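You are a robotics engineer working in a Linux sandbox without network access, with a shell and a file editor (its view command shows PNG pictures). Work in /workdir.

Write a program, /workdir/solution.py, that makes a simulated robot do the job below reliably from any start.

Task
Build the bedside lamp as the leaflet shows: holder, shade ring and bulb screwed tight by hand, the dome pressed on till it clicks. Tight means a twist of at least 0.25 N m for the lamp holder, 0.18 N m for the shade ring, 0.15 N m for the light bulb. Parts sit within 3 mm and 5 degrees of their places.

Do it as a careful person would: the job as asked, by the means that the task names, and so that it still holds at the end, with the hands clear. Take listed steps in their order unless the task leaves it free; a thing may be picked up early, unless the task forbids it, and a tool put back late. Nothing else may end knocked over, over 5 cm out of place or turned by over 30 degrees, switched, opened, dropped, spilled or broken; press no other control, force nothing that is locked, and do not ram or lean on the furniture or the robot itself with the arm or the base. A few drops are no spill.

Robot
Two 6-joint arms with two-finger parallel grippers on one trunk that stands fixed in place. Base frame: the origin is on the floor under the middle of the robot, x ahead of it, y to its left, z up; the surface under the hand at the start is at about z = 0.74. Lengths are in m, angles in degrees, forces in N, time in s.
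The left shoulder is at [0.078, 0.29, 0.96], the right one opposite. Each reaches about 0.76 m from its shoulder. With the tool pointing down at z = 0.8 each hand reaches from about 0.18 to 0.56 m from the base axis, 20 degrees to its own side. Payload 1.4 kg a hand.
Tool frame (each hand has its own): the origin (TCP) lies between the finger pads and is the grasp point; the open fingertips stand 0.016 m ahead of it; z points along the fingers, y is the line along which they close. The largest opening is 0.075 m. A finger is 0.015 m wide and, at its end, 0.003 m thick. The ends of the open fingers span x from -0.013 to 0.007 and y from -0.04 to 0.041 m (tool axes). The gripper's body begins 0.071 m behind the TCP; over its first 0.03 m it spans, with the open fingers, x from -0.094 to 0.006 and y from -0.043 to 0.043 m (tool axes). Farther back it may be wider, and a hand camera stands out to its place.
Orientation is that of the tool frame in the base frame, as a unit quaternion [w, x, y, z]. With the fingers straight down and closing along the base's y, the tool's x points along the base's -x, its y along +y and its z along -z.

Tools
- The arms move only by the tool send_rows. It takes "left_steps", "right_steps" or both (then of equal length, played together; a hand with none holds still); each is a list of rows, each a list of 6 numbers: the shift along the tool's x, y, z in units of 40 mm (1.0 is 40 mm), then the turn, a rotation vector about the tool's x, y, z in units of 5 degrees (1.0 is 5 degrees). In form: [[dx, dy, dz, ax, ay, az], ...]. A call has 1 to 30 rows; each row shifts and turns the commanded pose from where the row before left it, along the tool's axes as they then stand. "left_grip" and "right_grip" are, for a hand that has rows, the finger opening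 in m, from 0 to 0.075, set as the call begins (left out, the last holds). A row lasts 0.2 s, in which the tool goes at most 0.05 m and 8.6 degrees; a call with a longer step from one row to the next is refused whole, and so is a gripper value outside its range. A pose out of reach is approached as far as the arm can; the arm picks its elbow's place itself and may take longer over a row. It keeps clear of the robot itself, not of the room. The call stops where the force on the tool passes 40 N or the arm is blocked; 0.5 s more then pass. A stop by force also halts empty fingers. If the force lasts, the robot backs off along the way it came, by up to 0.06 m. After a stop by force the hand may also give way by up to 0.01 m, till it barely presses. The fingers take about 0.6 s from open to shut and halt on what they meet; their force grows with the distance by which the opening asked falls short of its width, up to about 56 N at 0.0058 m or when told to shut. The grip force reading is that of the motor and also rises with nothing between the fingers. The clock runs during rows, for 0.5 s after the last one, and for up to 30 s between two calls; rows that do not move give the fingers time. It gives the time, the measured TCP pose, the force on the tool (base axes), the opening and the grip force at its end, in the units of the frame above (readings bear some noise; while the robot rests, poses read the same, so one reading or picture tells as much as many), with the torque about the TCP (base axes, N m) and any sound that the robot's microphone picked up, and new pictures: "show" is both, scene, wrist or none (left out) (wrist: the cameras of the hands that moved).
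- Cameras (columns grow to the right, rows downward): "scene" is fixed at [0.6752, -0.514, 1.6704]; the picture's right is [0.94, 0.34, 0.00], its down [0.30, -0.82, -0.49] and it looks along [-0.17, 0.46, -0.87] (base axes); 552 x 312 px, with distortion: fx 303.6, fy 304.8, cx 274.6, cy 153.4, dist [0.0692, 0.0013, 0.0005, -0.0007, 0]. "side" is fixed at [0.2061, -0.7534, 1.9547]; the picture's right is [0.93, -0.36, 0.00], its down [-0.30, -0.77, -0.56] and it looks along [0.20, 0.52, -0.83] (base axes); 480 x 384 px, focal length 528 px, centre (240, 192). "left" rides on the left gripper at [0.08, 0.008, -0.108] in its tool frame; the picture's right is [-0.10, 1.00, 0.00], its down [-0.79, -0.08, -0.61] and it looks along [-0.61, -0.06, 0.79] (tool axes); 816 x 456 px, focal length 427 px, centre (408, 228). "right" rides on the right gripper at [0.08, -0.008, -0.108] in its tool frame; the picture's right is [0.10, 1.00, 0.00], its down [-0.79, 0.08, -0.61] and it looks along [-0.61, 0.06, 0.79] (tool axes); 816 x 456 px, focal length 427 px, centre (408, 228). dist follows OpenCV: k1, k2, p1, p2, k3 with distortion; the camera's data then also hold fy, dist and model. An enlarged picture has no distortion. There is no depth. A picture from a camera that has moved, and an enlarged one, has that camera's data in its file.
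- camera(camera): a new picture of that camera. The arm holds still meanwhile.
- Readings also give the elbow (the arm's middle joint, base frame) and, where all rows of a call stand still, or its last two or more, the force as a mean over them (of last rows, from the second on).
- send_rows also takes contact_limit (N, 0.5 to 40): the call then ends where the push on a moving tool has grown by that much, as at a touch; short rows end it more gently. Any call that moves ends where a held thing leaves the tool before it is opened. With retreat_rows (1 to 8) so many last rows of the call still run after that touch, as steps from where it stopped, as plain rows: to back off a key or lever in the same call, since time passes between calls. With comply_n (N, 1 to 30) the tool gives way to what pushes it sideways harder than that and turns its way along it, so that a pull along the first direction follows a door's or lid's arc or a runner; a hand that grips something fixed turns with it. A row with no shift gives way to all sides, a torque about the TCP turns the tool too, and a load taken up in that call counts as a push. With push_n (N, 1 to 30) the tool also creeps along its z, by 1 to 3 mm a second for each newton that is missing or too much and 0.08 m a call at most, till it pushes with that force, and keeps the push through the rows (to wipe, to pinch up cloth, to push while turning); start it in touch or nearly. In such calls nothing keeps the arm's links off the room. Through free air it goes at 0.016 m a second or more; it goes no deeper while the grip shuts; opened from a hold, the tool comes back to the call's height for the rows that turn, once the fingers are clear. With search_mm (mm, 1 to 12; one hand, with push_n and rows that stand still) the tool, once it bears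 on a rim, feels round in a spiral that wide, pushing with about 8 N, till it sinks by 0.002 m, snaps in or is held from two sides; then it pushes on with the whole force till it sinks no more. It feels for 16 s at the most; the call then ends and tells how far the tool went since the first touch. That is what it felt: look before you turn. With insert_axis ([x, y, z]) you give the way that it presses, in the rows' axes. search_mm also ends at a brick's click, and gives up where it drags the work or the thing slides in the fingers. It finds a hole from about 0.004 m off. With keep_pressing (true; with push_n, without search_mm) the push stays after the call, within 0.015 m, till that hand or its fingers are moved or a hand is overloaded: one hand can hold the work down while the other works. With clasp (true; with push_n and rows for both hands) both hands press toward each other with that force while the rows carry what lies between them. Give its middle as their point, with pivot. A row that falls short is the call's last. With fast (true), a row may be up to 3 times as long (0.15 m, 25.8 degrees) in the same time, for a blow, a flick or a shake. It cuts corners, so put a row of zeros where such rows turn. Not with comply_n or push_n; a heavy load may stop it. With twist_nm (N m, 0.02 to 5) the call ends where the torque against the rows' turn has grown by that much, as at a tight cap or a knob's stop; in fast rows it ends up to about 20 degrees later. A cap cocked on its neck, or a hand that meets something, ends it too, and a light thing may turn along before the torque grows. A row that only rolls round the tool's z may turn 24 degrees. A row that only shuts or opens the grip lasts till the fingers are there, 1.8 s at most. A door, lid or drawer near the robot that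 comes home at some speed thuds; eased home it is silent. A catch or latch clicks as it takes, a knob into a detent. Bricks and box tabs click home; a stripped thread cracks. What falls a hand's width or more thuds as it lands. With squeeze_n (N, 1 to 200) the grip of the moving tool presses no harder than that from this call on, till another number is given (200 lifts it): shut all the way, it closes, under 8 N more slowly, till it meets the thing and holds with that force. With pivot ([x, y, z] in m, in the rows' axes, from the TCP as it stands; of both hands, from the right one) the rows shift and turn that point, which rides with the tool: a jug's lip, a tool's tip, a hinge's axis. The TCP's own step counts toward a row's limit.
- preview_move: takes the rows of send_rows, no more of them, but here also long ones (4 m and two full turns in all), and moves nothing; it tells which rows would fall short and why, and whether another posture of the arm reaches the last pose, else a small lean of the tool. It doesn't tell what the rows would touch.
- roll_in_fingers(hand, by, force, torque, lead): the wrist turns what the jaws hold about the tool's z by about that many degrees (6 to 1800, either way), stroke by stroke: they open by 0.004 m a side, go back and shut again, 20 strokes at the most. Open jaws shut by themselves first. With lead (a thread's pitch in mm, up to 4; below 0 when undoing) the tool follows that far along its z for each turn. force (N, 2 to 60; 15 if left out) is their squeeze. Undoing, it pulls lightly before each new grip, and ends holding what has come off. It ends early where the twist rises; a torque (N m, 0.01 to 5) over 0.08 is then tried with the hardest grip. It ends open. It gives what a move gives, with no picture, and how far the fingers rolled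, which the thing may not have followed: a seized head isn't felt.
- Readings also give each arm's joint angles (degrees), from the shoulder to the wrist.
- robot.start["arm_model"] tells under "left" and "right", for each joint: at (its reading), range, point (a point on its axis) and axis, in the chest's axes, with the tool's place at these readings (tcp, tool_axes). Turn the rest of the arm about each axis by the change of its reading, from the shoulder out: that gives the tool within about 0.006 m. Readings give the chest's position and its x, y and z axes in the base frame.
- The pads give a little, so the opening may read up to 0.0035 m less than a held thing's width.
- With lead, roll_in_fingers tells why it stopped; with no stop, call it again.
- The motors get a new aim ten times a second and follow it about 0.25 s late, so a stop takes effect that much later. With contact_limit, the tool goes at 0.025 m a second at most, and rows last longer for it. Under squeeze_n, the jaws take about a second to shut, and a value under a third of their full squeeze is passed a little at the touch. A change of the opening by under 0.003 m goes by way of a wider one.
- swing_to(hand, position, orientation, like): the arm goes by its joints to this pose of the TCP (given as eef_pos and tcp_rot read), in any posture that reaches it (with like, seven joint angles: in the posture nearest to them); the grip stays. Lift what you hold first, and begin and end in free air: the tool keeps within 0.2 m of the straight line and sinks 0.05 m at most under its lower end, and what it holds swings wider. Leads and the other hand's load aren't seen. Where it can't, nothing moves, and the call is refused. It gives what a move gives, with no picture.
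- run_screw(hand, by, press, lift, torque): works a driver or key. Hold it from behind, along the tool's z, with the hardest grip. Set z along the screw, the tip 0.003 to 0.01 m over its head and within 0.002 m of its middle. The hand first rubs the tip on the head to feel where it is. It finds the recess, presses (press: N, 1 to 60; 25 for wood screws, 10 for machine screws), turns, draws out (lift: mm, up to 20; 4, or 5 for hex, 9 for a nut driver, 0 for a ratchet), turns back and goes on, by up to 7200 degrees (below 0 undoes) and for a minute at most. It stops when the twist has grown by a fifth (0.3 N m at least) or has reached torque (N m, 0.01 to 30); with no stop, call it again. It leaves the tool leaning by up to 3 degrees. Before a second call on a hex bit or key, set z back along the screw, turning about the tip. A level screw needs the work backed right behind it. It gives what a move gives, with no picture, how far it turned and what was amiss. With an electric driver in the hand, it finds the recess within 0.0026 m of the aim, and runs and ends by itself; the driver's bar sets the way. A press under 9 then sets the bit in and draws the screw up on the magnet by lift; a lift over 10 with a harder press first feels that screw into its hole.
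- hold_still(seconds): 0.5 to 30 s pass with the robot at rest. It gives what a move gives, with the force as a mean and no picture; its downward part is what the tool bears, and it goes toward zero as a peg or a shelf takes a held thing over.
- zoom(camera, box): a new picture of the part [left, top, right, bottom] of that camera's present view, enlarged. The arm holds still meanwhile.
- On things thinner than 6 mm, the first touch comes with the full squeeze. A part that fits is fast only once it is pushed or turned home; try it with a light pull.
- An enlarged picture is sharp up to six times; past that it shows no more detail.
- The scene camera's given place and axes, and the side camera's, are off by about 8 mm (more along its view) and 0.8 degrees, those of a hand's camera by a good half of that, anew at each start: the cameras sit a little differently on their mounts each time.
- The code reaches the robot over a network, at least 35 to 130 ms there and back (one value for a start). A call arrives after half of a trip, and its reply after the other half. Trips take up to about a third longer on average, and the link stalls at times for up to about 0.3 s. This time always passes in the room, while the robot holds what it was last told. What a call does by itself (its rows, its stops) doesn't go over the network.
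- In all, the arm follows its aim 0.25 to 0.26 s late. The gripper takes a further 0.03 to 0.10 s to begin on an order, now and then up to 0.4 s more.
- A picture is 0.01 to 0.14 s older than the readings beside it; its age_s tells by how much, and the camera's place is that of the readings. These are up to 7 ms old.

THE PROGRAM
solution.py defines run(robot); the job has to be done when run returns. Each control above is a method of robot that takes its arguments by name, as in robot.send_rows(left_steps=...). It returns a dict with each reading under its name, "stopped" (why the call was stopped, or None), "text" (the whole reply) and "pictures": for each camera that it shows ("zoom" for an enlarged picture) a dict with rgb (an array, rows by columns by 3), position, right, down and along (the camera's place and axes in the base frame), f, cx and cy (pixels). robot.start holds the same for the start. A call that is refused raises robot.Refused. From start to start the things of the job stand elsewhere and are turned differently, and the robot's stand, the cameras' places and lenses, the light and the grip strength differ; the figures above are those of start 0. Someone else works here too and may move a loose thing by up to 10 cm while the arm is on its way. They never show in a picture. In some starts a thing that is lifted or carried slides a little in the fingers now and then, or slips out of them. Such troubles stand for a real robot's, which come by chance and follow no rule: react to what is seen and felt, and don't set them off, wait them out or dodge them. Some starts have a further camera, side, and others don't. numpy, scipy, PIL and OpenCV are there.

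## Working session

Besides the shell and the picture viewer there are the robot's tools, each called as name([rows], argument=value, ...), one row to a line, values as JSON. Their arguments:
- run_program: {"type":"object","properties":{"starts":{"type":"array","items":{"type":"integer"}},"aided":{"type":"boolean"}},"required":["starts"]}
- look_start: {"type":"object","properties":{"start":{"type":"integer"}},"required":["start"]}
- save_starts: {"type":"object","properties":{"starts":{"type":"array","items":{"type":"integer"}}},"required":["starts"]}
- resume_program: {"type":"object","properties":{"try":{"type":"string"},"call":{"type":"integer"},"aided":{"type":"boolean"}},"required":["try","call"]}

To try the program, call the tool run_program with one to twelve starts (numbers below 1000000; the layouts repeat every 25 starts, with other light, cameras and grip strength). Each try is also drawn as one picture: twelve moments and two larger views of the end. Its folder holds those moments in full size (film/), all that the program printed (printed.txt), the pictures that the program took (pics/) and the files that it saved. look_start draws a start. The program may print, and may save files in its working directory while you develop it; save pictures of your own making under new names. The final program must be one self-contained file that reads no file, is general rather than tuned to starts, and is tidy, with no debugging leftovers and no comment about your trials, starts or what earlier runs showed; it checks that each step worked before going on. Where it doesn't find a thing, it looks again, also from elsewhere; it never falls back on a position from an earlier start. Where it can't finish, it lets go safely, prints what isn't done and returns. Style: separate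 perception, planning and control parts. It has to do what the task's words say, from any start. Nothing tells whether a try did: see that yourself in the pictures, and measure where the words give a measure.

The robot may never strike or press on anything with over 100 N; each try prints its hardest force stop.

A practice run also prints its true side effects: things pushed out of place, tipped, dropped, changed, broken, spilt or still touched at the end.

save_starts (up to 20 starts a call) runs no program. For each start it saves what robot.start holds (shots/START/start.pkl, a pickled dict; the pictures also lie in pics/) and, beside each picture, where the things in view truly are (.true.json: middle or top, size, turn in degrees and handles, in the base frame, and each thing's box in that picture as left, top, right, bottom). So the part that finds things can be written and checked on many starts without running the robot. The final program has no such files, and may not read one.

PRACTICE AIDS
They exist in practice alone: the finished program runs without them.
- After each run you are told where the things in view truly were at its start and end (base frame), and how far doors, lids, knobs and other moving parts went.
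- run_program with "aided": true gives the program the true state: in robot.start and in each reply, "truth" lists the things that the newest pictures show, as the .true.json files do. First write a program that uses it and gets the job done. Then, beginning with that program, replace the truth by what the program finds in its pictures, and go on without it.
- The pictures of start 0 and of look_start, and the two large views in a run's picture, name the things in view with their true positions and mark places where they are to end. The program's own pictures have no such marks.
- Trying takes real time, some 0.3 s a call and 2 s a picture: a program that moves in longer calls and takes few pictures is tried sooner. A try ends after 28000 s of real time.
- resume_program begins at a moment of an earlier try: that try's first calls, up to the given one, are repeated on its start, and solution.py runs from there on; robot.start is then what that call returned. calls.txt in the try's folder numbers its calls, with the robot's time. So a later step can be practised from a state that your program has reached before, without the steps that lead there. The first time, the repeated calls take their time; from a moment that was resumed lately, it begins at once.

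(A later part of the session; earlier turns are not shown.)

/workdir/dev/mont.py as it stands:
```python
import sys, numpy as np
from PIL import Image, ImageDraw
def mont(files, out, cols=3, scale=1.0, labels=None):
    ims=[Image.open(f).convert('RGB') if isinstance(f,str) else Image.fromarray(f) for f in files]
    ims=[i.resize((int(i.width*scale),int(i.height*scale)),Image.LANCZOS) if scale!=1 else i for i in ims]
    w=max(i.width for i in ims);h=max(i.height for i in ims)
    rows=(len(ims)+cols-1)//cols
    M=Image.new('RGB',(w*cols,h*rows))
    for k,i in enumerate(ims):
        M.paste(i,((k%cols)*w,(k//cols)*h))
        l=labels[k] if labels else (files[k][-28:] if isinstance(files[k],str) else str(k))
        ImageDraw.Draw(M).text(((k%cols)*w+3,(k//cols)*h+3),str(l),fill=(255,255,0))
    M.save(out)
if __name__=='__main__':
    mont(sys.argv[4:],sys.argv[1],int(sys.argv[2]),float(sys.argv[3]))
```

```bash
cd /workdir; cat src/b_see.py
```

```text
# ======================================================================================
# Perception
# ======================================================================================

class Rig:
    """An arm and its hand camera, with the errors that have been learnt about them.

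    A posture is a pair of rows: the joint readings, and how far each joint's play is taken up (-1 to 1).
    The errors are the joints' offsets, play and flex under gravity, and a shift and a turn each of the base and the camera's mount.
    """

    OFFSETS, PLAY, FLEX, BASE, MOUNT = (slice(first, first + 6) for first in range(0, 30, 6))

    def __init__(self, start, side):
        self.side = side
        self.chain = Chain(start["arm_model"][side], start["chest position"], start["chest axes"])
        tcp, tool = self.chain.pose(self.chain.measured(start, side))
        picture = start["pictures"][side]
        self.eye = (picture["position"] - tcp) @ tool
        self.eye_axes = tool.T @ picture_axes(picture)
        units = np.array([DEG] * 18 + [MM] * 3 + [DEG] * 3 + [MM] * 3 + [DEG] * 3)
        self.expected = units * np.ravel([(0, 0.3, 0, 0, 0, 0), (-0.18, -0.09, -0.02, -0.05, -0.08, -0.08), (0, 1.2, 0.2, 3.3, 4.7, 0),
                                          (0, 0, -2, 0, -0.9, 0), (0, 0, 0, 0, 0, 0)])
        self.spread = units * np.ravel([(0.5, 0.4, 0.4, 4, 4, 4), (0.02,) * 6, (0.01, 0.3, 0.5, 1, 1.3, 0.01),
                                        (15, 8, 5, 0.25, 0.4, 0.01), (4, 4, 4, 0.4, 0.4, 0.4)])
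        self.errors = self.expected.copy()

    @property
    def base(self):
        return self.chain.points[0] + self.errors[self.BASE][:3]

    def bend(self, links, errors):
        """How far the hand's weight bends each joint."""
        tcp, _, points, axes = self.chain.frames(links)
        return (np.cross(UP, (points[..., 5:, :] + tcp[..., None, :]) / 2 - points) * axes).sum(-1) * errors[self.FLEX]

    def frames(self, joints, errors=None):
        """Like Chain.frames, for joint readings, in the room."""
        errors = self.errors if errors is None else errors
        links, lean = joints + errors[self.OFFSETS], turn(errors[self.BASE][3:])
        tcp, tool, points, axes = self.chain.frames(links + self.bend(links, errors))
        shift = self.chain.points[0] + errors[self.BASE][:3] - lean @ self.chain.points[0]
        return tcp @ lean.T + shift, lean @ tool, points @ lean.T + shift, axes @ lean.T

    def tool(self, posture, errors=None):
        errors = self.errors if errors is None else errors
        return self.frames(posture[..., 0, :] + posture[..., 1, :] * errors[self.PLAY], errors)[:2]

    def camera(self, posture, errors=None):
        errors = self.errors if errors is None else errors
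        position, rotation = self.tool(posture, errors)
        rotation = rotation @ turn(errors[self.MOUNT][3:])
        return position + rotation @ (self.eye + errors[self.MOUNT][:3]), rotation @ self.eye_axes

    def solve(self, position, rotation, seed=None):
        """Joint readings that put the tool at a pose, and their least distance from a joint limit (below 0: out of reach)."""
        offsets, lean = self.errors[self.OFFSETS], turn(self.errors[self.BASE][3:])
        target = (position - self.base) @ lean + self.chain.points[0]
        links, reached = self.chain.solve(target, lean.T @ rotation, None if seed is None else seed + offsets)
        joints = links - self.bend(links, self.errors) - offsets
        return joints, np.where(reached, self.chain.room(joints), -1.0)

    def plan(self, position, rotation, seed=None):
        """Like solve, but stricter: the true joints, which the readings are off from, need room too, and the elbow needs some bend."""
        joints, room = self.solve(position, rotation, seed)
        true, reached = self.chain.solve(position, rotation, joints)
        bend = np.minimum(joints, true)[..., 2] - STRETCHED
        return joints, np.where(reached, np.min([room, self.chain.room(true), bend / 3], 0), -1.0)


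def picture_axes(picture):
    return turn(turn_vector(np.stack([picture["right"], picture["down"], picture["along"]], 1)))


def sample(image, pixels):
    pixels = pixels.astype(np.float32)
    return cv2.remap(image, pixels[..., 0], pixels[..., 1], cv2.INTER_LINEAR, borderMode=cv2.BORDER_REPLICATE)


class View:
    """A picture with its camera. A hand camera's view also knows the arm's posture and the fingers' opening."""

    def __init__(self, picture, rig=None, posture=None, opening=None):
        self.rgb, self.focal = picture["rgb"], picture["f"]
        self.centre = np.array([picture["cx"], picture["cy"]]) - 0.5
        if "dist" in picture:
            lens = np.array([[self.focal, 0, self.centre[0]], [0, picture["fy"], self.centre[1]], [0, 0, 1]])
            ideal = np.array([[self.focal, 0, self.centre[0]], [0, self.focal, self.centre[1]], [0, 0, 1]])
            self.rgb = cv2.undistort(self.rgb, lens, np.array(picture["dist"]), None, ideal)
        self.image = cv2.GaussianBlur(self.rgb.astype(np.float32), (0, 0), 0.7) + 12
        self.size = np.array(self.rgb.shape[1::-1])
        self.position, self.axes = np.array(picture["position"], float), picture_axes(picture)
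        self.rig, self.posture, self.opening, self.blinds = rig, posture, opening, []
        self.refresh()

    def refresh(self):
        """Takes over the rig's latest calibration."""
        if self.rig:
            self.position, self.axes = self.rig.camera(self.posture)
            self.tool = self.rig.tool(self.posture)
            self.blinds = [Gripper(self.tool, self.opening, 0.8 * MM, [RACKS])]

    def local(self, points):
        return (points - self.position) @ self.axes

    def project(self, points):
        local = self.local(points)
        return local[..., :2] / np.maximum(local[..., 2:], 1e-3) * self.focal + self.centre

    def shows(self, points, others=()):
        """Which points lie in the picture and behind neither the fingers nor the other things."""
        pixels = self.project(points)
        seen = (pixels > 2).all(1) & (pixels < self.size - 3).all(1) & (self.local(points)[:, 2] > 0.02)
        for other in [*self.blinds, *others]:
            if seen.any():
                seen[seen] = ~other.hides(points[seen], self.position)
        return seen

    def across(self, normals):
        return unit((normals @ self.axes)[:, :2])

    def outline(self, thing, others=(), spacing=3.0):
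        """Points on the edges that a thing would show, and the edges' normals in the picture."""
        axes = thing.axes
        points, normals = thing.shape.edges((self.position - thing.position) @ axes)
        points, normals = points @ axes.T + thing.position, normals @ axes.T
        kept = np.unique((self.project(points) // spacing) @ [1, 5000], return_index=True)[1]
        kept = kept[self.shows(points[kept], others)]
        return points[kept], self.across(normals[kept])

    def leverage(self, points, normals):
        """How far each edge moves in the picture, along its normal, for a shift of its point."""
        local = self.local(points)
        slope = -(normals * local[:, :2]).sum(1, keepdims=True) / local[:, 2:]
        return np.hstack([normals, slope]) * self.focal / local[:, 2:] @ self.axes.T

    def contrast(self, points, normals, reach):
        """Slope of the picture, and its brightness, at each whole pixel from -reach to reach along the normals."""
        line = self.project(points)[:, None] + np.arange(-reach - 1, reach + 2)[:, None] * normals[:, None]
        total = sum(sample(self.image, line + aside * normals[:, None, ::-1] * [-1, 1]) for aside in (-1, 0, 1))
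        return length(total[:, 2:] - total[:, :-2]) / 2, total[:, 1:-1].mean(2)

    def seek(self, points, normals, reach):
        """Offset in pixels of the likeliest edge near each point, and how much to trust it (0 to 1)."""
        reach = int(np.ceil(reach)) + 1
        slope, brightness = self.contrast(points, normals, reach)
        strength, offsets = (slope / brightness)[:, 1:-1], np.arange(1 - reach, reach)
        crest = (slope[:, 1:-1] >= slope[:, :-2]) & (slope[:, 1:-1] >= slope[:, 2:])
        merit = crest * np.minimum(strength, 0.08 + 0.1 * strength) * np.exp(-2 * (offsets / reach) ** 2)
        best, fine, _ = peaks(slope, merit)
        return offsets[best] + fine, np.clip(strength[np.arange(len(best)), best] / 0.04, 0, 1) ** 2 * (merit.max(1) > 0)


def peaks(slope, merit):
    """For each row: the inner column of the highest merit, the slope's crest relative to it, and the slope there."""
    best = merit.argmax(1)
    before, peak, after = (slope[np.arange(len(best)), best + k] for k in range(3))
    return best, np.clip(0.5 * (before - after) / np.minimum(before - 2 * peak + after, -1e-6), -0.5, 0.5), peak


def robust_step(jacobian, offsets, trust, scale, prior, pull):
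    """Least-squares step that discounts outliers; prior is a precision, pull the step that it wants."""
    step = np.zeros(len(prior))
    for _ in range(6):
        weight = trust / (1 + ((offsets - jacobian @ step) / scale) ** 2) ** 2
        information = jacobian.T @ (jacobian * weight[:, None])
        step = np.linalg.solve(information + prior, jacobian.T @ (weight * offsets) + prior @ pull)
    return step, information


class Fit:
    """Things that move as one, fitted to the edges in a view.

    spread tells how far they may be from where they are thought to be (x, y, z), and tilt how far they may lean.
    point is where the first thing's axis is found at the pivot's height, and covariance how sure that is.
    support is the share of the outline that was found, out of count points.
    """

    def __init__(self, view, things, spread, others=(), tilt=1e-5, pivot=None):
        self.view, self.things, self.others = view, list(things), list(others)
        self.pivot = things[0].shape.height / 2 if pivot is None else pivot
        self.support, self.count = 0.0, 0
        spread = np.concatenate([np.broadcast_to(spread, 3), [tilt] * 3])
        prior, self.covariance = np.diag(spread ** -2), np.diag(spread[:3] ** 2)
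        start, upright = self.point, self.thing.axis
        if not self.trace():
            return
        self.shift(np.concatenate([self.search(spread[:3]), np.zeros(3)]))
        sway = np.clip(2 * tilt * things[0].shape.radius * view.focal / length(start - view.position), 4, 14)
        for reach, afresh in ((sway, True), (0.7 * sway, False), (0.5 * sway, False), (2, True), (2, False)):
            if afresh and not self.trace():
                return
            lever = view.leverage(self.points, self.normals)
            jacobian = np.hstack([lever, np.cross(self.points - self.point, lever)])
            offsets, trust = view.seek(self.points, self.normals, reach)
            pull = np.concatenate([start - self.point, np.cross(self.thing.axis, upright)])
            step, information = robust_step(jacobian, offsets, trust, max(0.3 * reach, 0.7), prior, pull)
            self.shift(step)
        self.count, self.covariance = len(offsets), np.linalg.inv(information + prior)[:3, :3]
        self.support = np.mean((np.abs(offsets - jacobian @ step) < 1) & (trust > 0.2))

    @property
    def thing(self):
        return self.things[0]

    @property
    def point(self):
        return self.thing.at(self.pivot)

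    def trace(self):
        outlines = [self.view.outline(thing, [t for t in self.things if t is not thing] + self.others) for thing in self.things]
        self.points, self.normals = (np.concatenate(column) for column in zip(*outlines))
        return len(self.points) >= 8

    def shift(self, step):
        pivot, rotation = self.point, turn(step[3:])
        self.points = pivot + step[:3] + (self.points - pivot) @ rotation.T
        self.things = [t.moved(pivot + step[:3] + rotation @ (t.position - pivot), rotation @ t.axis) for t in self.things]

    def search(self, spread):
        """The shift, out to three spreads, that lays most of the outline on edges."""
        lever = self.view.leverage(self.points, self.normals) * spread
        ways = np.linalg.svd(lever, full_matrices=False)[2]
        pixels = np.abs(lever @ ways.T).max(0)
        fineness = max(1.5, pixels.max() / 6)
        steps = grid(*[np.arange(-count, count + 1) * fineness / size for size in pixels + 1e-6 for count in [int(3 * size / fineness)]])
        steps = steps[length(steps) < 3.01]
        reach = int(3 * length(pixels)) + 2
        strength = np.minimum(np.divide(*self.view.contrast(self.points, self.normals, reach)), 0.08)
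        strength = cv2.GaussianBlur(strength, (0, 0), 0.6 * fineness, sigmaY=0.01)
        merit = strength[np.arange(len(lever)), np.rint(steps @ ways @ lever.T).astype(int) + reach].mean(1)
        return steps[(merit * (1 - 0.02 * length(steps) ** 2)).argmax()] @ ways * spread


def fit_in_hand(view, load, others, pivot=None):
    """Fits a part in its own hand's view; it may have slid down, or swung about the line between the fingers."""
    first = Fit(view, [load], 0.8 * MM, others, 2 * DEG, pivot)
    if first.support > 0.66 and length(first.thing.middle - load.middle) < 2 * MM:
        return first
    (tcp, tool), merit, best = view.tool, first.support + 0.04, first
    for swing in (0, 5, -5, 12, -12, 20, -20, 30, -30):
        rotation = turn(tool[:, 1] * swing * DEG)
        for slip in np.arange(0, 17, 4) * MM if merit < 0.82 else ():
            guess = load.moved(tcp + rotation @ (load.position - tcp) - UP * slip, rotation @ load.axis)
            fit = Fit(view, [guess], 2 * MM, others, 4 * DEG, pivot)
            rating = fit.support * min(fit.count / (0.8 * first.count + 1), 1) - 0.2 * angle_between(fit.thing.axis, load.axis)
            if rating > merit:
                merit, best = rating, fit
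    return best


class Estimate:
    """A place that is known ever better as sightings of it come in."""

    def __init__(self, point, spread):
        self.point, self.covariance = point, np.eye(3) * spread ** 2

    def blur(self, spread):
        self.covariance = self.covariance + np.eye(3) * spread ** 2

    def sight(self, origin, first, second):
        """Takes in that the place lies from the origin as the second fit's point lies from the first's."""
        ray = unit(first.point - first.view.position)
        noise = first.covariance + second.covariance + np.eye(3) * (0.2 * MM) ** 2 + np.outer(ray, ray) * (2 * MM) ** 2
        gain = self.covariance @ np.linalg.inv(self.covariance + noise)
        self.point = self.point + gain @ (origin + second.point - first.point - self.point)
        self.covariance = self.covariance - gain @ self.covariance

    @property
    def doubt(self):
        """The level direction in which the place is least sure, as long as the spread there."""
        variances, ways = np.linalg.eigh(self.covariance[:2, :2])
        return np.append(ways[:, 1], 0) * np.sqrt(variances[1])


def find_fingers(rig, views):
< truncated lines 279-300 >
... = sample(image, pixels[:, None] + offsets[:, None] * normals[:, None])
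        slope = (profile[:, 2:] - profile[:, :-2]) / 2
        best, fine, height = peaks(slope, slope[:, 1:-1] * np.exp(-0.5 * (offsets[2:-2] / reach) ** 2))
        found, trust = offsets[2:-2][best] + fine, np.clip(height / profile.mean(1) / 0.04, 0, 1) ** 2 * (pixels[:, 1] < 395)
        jacobian = ((project(points, mount + np.eye(6) * 1e-6) - pixels) * normals).sum(2).T / 1e-6
        mount = mount + robust_step(jacobian, found, trust, 0.3 * reach, prior, -mount)[0]
    rig.errors[Rig.MOUNT] = rig.expected[Rig.MOUNT] = mount
    rig.spread[Rig.MOUNT] = np.repeat([0.35 * MM, 0.15 * DEG], 3)


def edge_maps(view, blur):
    """How much of an edge there is round each pixel, for each of eight directions of its normal."""
    gx, gy = (cv2.Sobel(np.log(view.image), cv2.CV_32F, *order) / 8 for order in ((1, 0), (0, 1)))
    maps = []
    for c, s, _ in (heading(angle).astype(np.float32) for angle in np.arange(8) * np.pi / 8):
        directed = np.minimum(length(gx * c + gy * s), 0.1) - np.minimum(length(gy * c - gx * s), 0.1)
        maps.append(cv2.GaussianBlur(np.maximum(directed, 0), (0, 0), blur))
    return np.array(maps)


def edge_kinds(normals):
    return np.round(bearing(normals) / np.pi * 8).astype(int) % 8


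def align_view(view, things):
    """Moves a badly placed view until the things' outlines lie on its edges."""
    points, normals = (np.concatenate(column) for column in zip(*(view.outline(thing, spacing=9) for thing in things)))
    if len(points) < 20:
        return
    sway = np.arange(-10, 10.1, 0.5)
    turns = turn(np.stack(np.meshgrid(sway, sway, np.arange(-7.5, 7.6, 1.5)), -1).reshape(-1, 3) * DEG)
    maps, kinds, local, merit = edge_maps(view, 3), edge_kinds(normals), view.local(points), []
    for batch in np.array_split(turns, 40):
        turned = local @ batch
        pixels = (turned[..., :2] / turned[..., 2:] * view.focal + view.centre).round().astype(int)
        inside = (pixels >= 0).all(-1) & (pixels < view.size).all(-1)
        pixels = np.clip(pixels, 0, view.size - 1)
        merit.append((maps[kinds, pixels[..., 1], pixels[..., 0]] * inside).sum(1))
    position, axes = view.position, view.axes
    view.axes = axes @ turns[np.concatenate(merit).argmax()]
    prior = np.diag(1 / np.repeat([0.02, 0.1], 3) ** 2)
    for reach in (14, 10, 7, 5, 3):
        points, normals = (np.concatenate(column) for column in zip(*(view.outline(thing) for thing in things)))
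        lever = view.leverage(points, normals)
        pull = np.concatenate([position - view.position, turn_vector(axes @ view.axes.T)])
        step = robust_step(-np.hstack([lever, np.cross(points - view.position, lever)]), *view.seek(points, normals, reach),
                           0.25 * reach, prior, pull)[0]
        view.position, view.axes = view.position + step[:3], turn(step[3:]) @ view.axes


def mosaic(tiles):
    """One picture out of enlarged pictures from the same place."""
    focal = np.mean([tile["f"] for tile in tiles])
    corners = np.array([(np.array([[0, 0], tile["rgb"].shape[1::-1]]) - [tile["cx"], tile["cy"]]) * focal / tile["f"] for tile in tiles])
    first = corners.min((0, 1))
    size = (corners.max((0, 1)) - first).astype(int)
    rgb = np.zeros((size[1], size[0], 3), np.uint8)
    for tile, corner in zip(tiles, corners[:, 0] - first):
        scale = focal / tile["f"]
        warp = np.column_stack([np.eye(2) * scale, corner + (scale - 1) / 2])
        cv2.warpAffine(tile["rgb"], warp, tuple(size), rgb, cv2.INTER_CUBIC, cv2.BORDER_TRANSPARENT)
    return {**tiles[0], "rgb": rgb, "f": focal, "cx": -first[0], "cy": -first[1]}


# Mean and spread of each material's colour beside the table's: logarithms of green, of red over green and of blue over green.
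COLOURS = {"table": ((0, 0, 0), (0.3, 0.025, 0.03)), "grey": ((-0.2, -0.07, 0.12), (0.35, 0.035, 0.05)),
           "dark": ((-0.95, -0.04, 0.07), (0.6, 0.05, 0.07)), "brass": ((-0.25, 0.16, -0.75), (0.5, 0.09, 0.33)),
           "wood": ((-0.3, 0.18, -0.24), (0.4, 0.07, 0.11)), "green": ((-0.28, -0.22, -0.12), (0.45, 0.08, 0.11)),
           "pale": ((0.35, -0.05, 0.05), (0.4, 0.03, 0.04)), "cream": ((0.3, -0.05, 0.025), (0.45, 0.03, 0.04))}


def workspace(bases, spacing):
    """Shifts from the origin to places on the table that an arm may reach."""
    places = grid(np.arange(0.172, 0.82, spacing), np.arange(-0.72, 0.72, spacing), [0.0])
    return places[length(places[:, None, :2] - np.array(bases)[:, :2]).min(1) < 0.76]


class Finder:
    """Searches one view for things that rest at some places of the table."""

    def __init__(self, view, places):
        self.view, self.places, self.table = view, places[view.shows(places + UP * (TABLE + 0.01))], 0
        middle = self.places[(np.abs(self.places[:, 1]) < 0.45) & (self.places[:, 0] < 0.65)]
        if len(middle):
            self.table = np.median(self.tints(self.read(view.image, middle + UP * TABLE)), 0)

    def read(self, image, points, *layer):
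        column, row = np.moveaxis(np.clip(self.view.project(points) + 0.5, 0, self.view.size - 1).astype(int), -1, 0)
        return image[(*layer, row, column)]

    def tints(self, pixels):
        return np.log(pixels - 6) @ np.float32([[0, 1, 0], [1, -1, -1], [0, 0, 1]]) - self.table

    def likeness(self, pixels, colour):
        """How much more each pixel is like a material than like the table or like nothing known (0 to 1)."""
        tints, materials = self.tints(pixels), np.float32([COLOURS[colour], COLOURS["table"]])
        own, table = (np.exp(-0.5 * length((tints - mean) / spread) ** 2) for mean, spread in materials)
        return own / (0.05 + np.maximum(own, table))

    def scan(self, model, likeness, edges):
        """Places where colour and edges suit a model that stands over the origin, as (merit, thing)."""
        spots = model.cloud[np.linspace(0, len(model.shape.cloud) - 1, 14).astype(int)]
        tint = self.read(likeness, spots + self.places[:, None]).mean(1)
        places, tint = self.places[tint > 0.3], tint[tint > 0.3]
        apart = tint - 0.6 * self.read(likeness, 2 * spots - model.middle + places[:, None]).mean(1)
        cells, hits = (places[:, :2] // 0.05) @ [1, 100], []
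        for cell in list(dict.fromkeys(cells[np.argsort(-apart)]))[:16]:
            near = places[cells == cell]
            points, normals = self.view.outline(model.shifted(near.mean(0)), spacing=4)
            if len(points) > 15:
                merit = self.read(edges, points + (near - near.mean(0))[:, None], edge_kinds(normals)).mean(1) * tint[cells == cell] ** 0.5
                hits.append((merit.max(), model.shifted(near[merit.argmax()])))
        return hits

    def candidates(self, wanted, known):
        """Things that the view seems to show, for each list of models."""
        edges, found, unclaimed = edge_maps(self.view, 2.2), [], np.ones(self.view.size[::-1], np.float32)
        for thing in known:
            if thing.name not in ("foot", "stand") and self.view.local(thing.cloud)[:, 2].min() > 0.02:
                cv2.fillConvexPoly(unclaimed, cv2.convexHull(self.view.project(thing.cloud).astype(np.int32)), 0.5)
        for models in wanted:
            likeness = self.likeness(self.view.image, models[0].shape.colour) * unclaimed
            hits = sorted((hit for model in models for hit in self.scan(model, likeness, edges)), key=lambda hit: -hit[0])
            hits = [thing for _, thing in hits[:40] if stands_free(thing, known) and self.sees(thing, known)]
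            found += [thing for merit, thing in (self.judge(hit, known) for hit in hits[:6]) if merit > 0.5]
        return found

    def sees(self, thing, known):
        return self.view.shows(thing.cloud[::3], known).mean() > 0.6

    def judge(self, thing, known):
        """Fits a thing that may be there. Gives its merit (about 0 to 1; a large fit is rarely chance) and the thing as fitted."""
        lying = thing.axis[2] < 0.9
        fit = Fit(self.view, [thing], [2.5 * MM, 2.5 * MM, 1 * MM], known, 5 * DEG if lying else 1e-5)
        spots = fit.thing.cloud[self.view.shows(fit.thing.cloud, known)]
        if fit.count < 25 or not len(spots):
            return 0, thing
        found = on_table(thing.name, turn(UP * (bearing(fit.thing.axis) - bearing(thing.axis))) @ thing.axis) if lying else thing
        tint = self.likeness(self.read(self.view.image, spots), thing.shape.colour).mean()
        return fit.support * tint ** 0.4 * (thing.shape.radius / 0.02) ** 0.12, found.shifted((fit.thing.middle - found.middle) * [1, 1, 0])


def stands_free(thing, known):
    """Whether a thing takes up no room that a known one has."""
    others = [other for other in known if {thing.name, other.name} != {"bulb", "stand"}]
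    return all(length((thing.middle - other.middle)[:2]) > 0.7 * (thing.shape.radius + other.shape.radius) and
               (thing.axis[2] > 0.9 or other.shape.distance((thing.cloud - other.position) @ other.axes).min() > -8 * MM)
               for other in others)


def credit(finders, thing, known):
    """How well the views that ought to show a thing bear it out (0 to 1); a lone witness among several counts less."""
    merits = sorted(finder.judge(thing, known)[0] for finder in finders if finder.sees(thing, known))
    return np.mean(merits[len(merits) // 3:] or [0]) * (0.85 if len(merits) == 1 < len(finders) else 1)


def find(finders, wanted, known):
    """Finds a thing for each list of models, where it can. Doubtful finds are taken only once all views have been searched."""
    names, found, doubtful = [models[0].name for models in wanted], [], []
    for number, finder in enumerate(finders + finders[:1] * 2):
        missing, rated, late = {models[0].name: models for models in wanted if models[0].name in names}, [], number >= len(finders)
        if not missing:
            break
        in_stand = [Thing("bulb", other.at(5 * MM)) for other in known + found if other.name == "stand"]
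        for thing in in_stand + finder.candidates(missing.values(), known + found) + doubtful * late:
            repeated = any(other.name == thing.name and length(other.middle - thing.middle) < 3 * MM for _, other in rated)
            if thing.name in names and not repeated:
                rated.append((credit(finders, thing, known + found), thing))
        for merit, thing in sorted(rated, key=lambda hit: -hit[0]):
            log('   cand', thing.name, round(merit, 2), thing.middle * 1000, thing.name in names and stands_free(thing, known + found)) if VERBOSE else 0  #dev
            placed = known + found
            if merit > 0.55 and thing.name in names and stands_free(thing, placed) and any(other.sees(thing, placed) for other in finders):
                if merit > 0.72 or late:
                    names.remove(thing.name)
                    found.append(thing)
                else:
                    doubtful.append(thing)
    return found


def agreed_height(sightings):
    """The height on which most of the sightings (height, support) that can tell agree, or None."""
    sightings = [sighting for sighting in sightings if sighting]
    heights = np.array([height for height, support in sightings if support > 0.55])
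    agreeing = max((heights[np.abs(heights - height) < 1.5 * MM] for height in heights), key=len, default=[])
    return np.median(agreeing) if len(agreeing) > len(sightings) / 2 else None


class Calibration:
    """Finds both rigs' errors and the places of the things on the table together, from all sightings.

    The sightings cannot tell a shift of the whole; that is pinned by the tool lying about where it is read in a middling posture.
    """

    MIDDLING = np.array([0, 12, 95, 73, 90, 0]) * DEG

    def __init__(self, rigs):
        self.rigs = rigs
        self.sightings = {rig.side: [] for rig in rigs}
        self.guesses = {}

    def add(self, thing, fit):
        """Notes a fit of a thing that stands still."""
        view = fit.view
        self.guesses.setdefault(thing, thing.position.copy())
        seen = view.local(fit.thing.middle)
        ray, distance = unit(seen), length(seen)
        pixel = distance / view.focal
        depth = distance * (0.006 + 0.3 * pixel / thing.shape.radius)
        floor = np.eye(3) * ((0.3 * MM) ** 2 + (0.0015 * distance) ** 2) + np.outer(ray, ray) * depth ** 2
        covariance = view.axes.T @ fit.covariance @ view.axes + floor
        self.sightings[view.rig.side].append((thing, view.posture, seen, np.linalg.cholesky(np.linalg.inv(covariance)).T))

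    def solve(self, rounds=3):
        things = list(self.guesses)
        count = len(self.rigs[0].errors)
        size = count * len(self.rigs)
        for _ in range(rounds):
            precision = np.concatenate([rig.spread for rig in self.rigs] + [[30 * MM] * 2 * len(things)]) ** -2
            pull = np.concatenate([rig.expected - rig.errors for rig in self.rigs] + [(self.guesses[t] - t.position)[:2] for t in things])
            normal, wanted = np.diag(precision), precision * pull
            for number, rig in enumerate(self.rigs):
                if not self.sightings[rig.side]:
                    continue
                owners, postures, seen, whiten = zip(*self.sightings[rig.side])
                postures, seen, whiten = np.array(postures), np.array(seen), np.array(whiten)
                middles = np.array([thing.middle for thing in owners])

                def misses(errors):
                    position, axes = rig.camera(postures, errors)
                    drift = rig.frames(self.MIDDLING, errors)[0] - rig.chain.pose(self.MIDDLING)[0]
                    return np.vstack([apply(whiten, apply(inverse(axes), middles - position) - seen), drift / (3 * MM)])

                miss = misses(rig.errors)
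                jacobian = np.zeros((len(owners) + 1, 3, len(precision)))
                for k, nudge in enumerate(np.eye(count) * 1e-6):
                    jacobian[..., count * number + k] = (misses(rig.errors + nudge) - miss) / 1e-6
                by_place = whiten @ inverse(rig.camera(postures)[1])
                for row, thing in enumerate(owners):
                    column = size + 2 * things.index(thing)
                    jacobian[row, :, column:column + 2] = by_place[row, :, :2]
                scale = max(2.5, 1.5 * np.median(length(miss)))
                weight = np.repeat(np.append(1 / (1 + (length(miss[:-1]) / scale) ** 2), 1), 3)
                jacobian = jacobian.reshape(-1, len(precision))
                normal += jacobian.T @ (jacobian * weight[:, None])
                wanted -= jacobian.T @ (weight * miss.ravel())
            step = np.linalg.solve(normal, wanted)
            for number, rig in enumerate(self.rigs):
                rig.errors += step[count * number:count * (number + 1)]
            for thing, shift in zip(things, step[size:].reshape(-1, 2)):
                thing.position[:2] += shift
```

```bash
cd /workdir; rm -f view/a.png; P=runs/050_start318/pics; python dev/mont.py view/a.png 3 0.55 $P/279_left.png $P/281_left.png $P/288_left.png $P/300_left.png $P/302_left.png $P/304_left.png $P/312_right.png $P/342_left.png $P/344_left.png; awk '$2>470 && $2<570' runs/050_start318/calls.txt | awk '{printf "%s:%s:%s ", $1,$2,substr($4,1,1)}' | fold -w 220
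```

```text
215:470.9:s 216:472.0:s 217:473.0:s 218:474.1:s 219:475.1:s 220:476.1:s 221:478.5:s 222:479.5:s 223:482.2:s 224:484.0:s 225:484.1:c 226:488.4:s 227:488.6:c 228:495.4:s 229:495.5:z 230:497.3:s 231:497.4:c 232:497.7:z 233:
500.6:s 234:502.0:s 235:502.1:c 236:502.5:z 237:505.1:s 238:506.3:s 239:507.4:s 240:510.6:s 241:510.7:c 242:520.8:s 243:522.6:s 244:527.8:s 245:527.9:c 246:531.1:s 247:531.2:c 248:533.3:s 249:534.6:s 250:537.0:s 251:538.
0:s 252:540.7:s 253:542.7:s 254:542.8:c 255:546.1:s 256:547.2:s 257:548.2:s 258:549.2:s 259:550.5:s 260:551.7:s 261:552.5:s 262:558.7:s 263:560.6:s 264:567.4:s 265:567.5:c 
```

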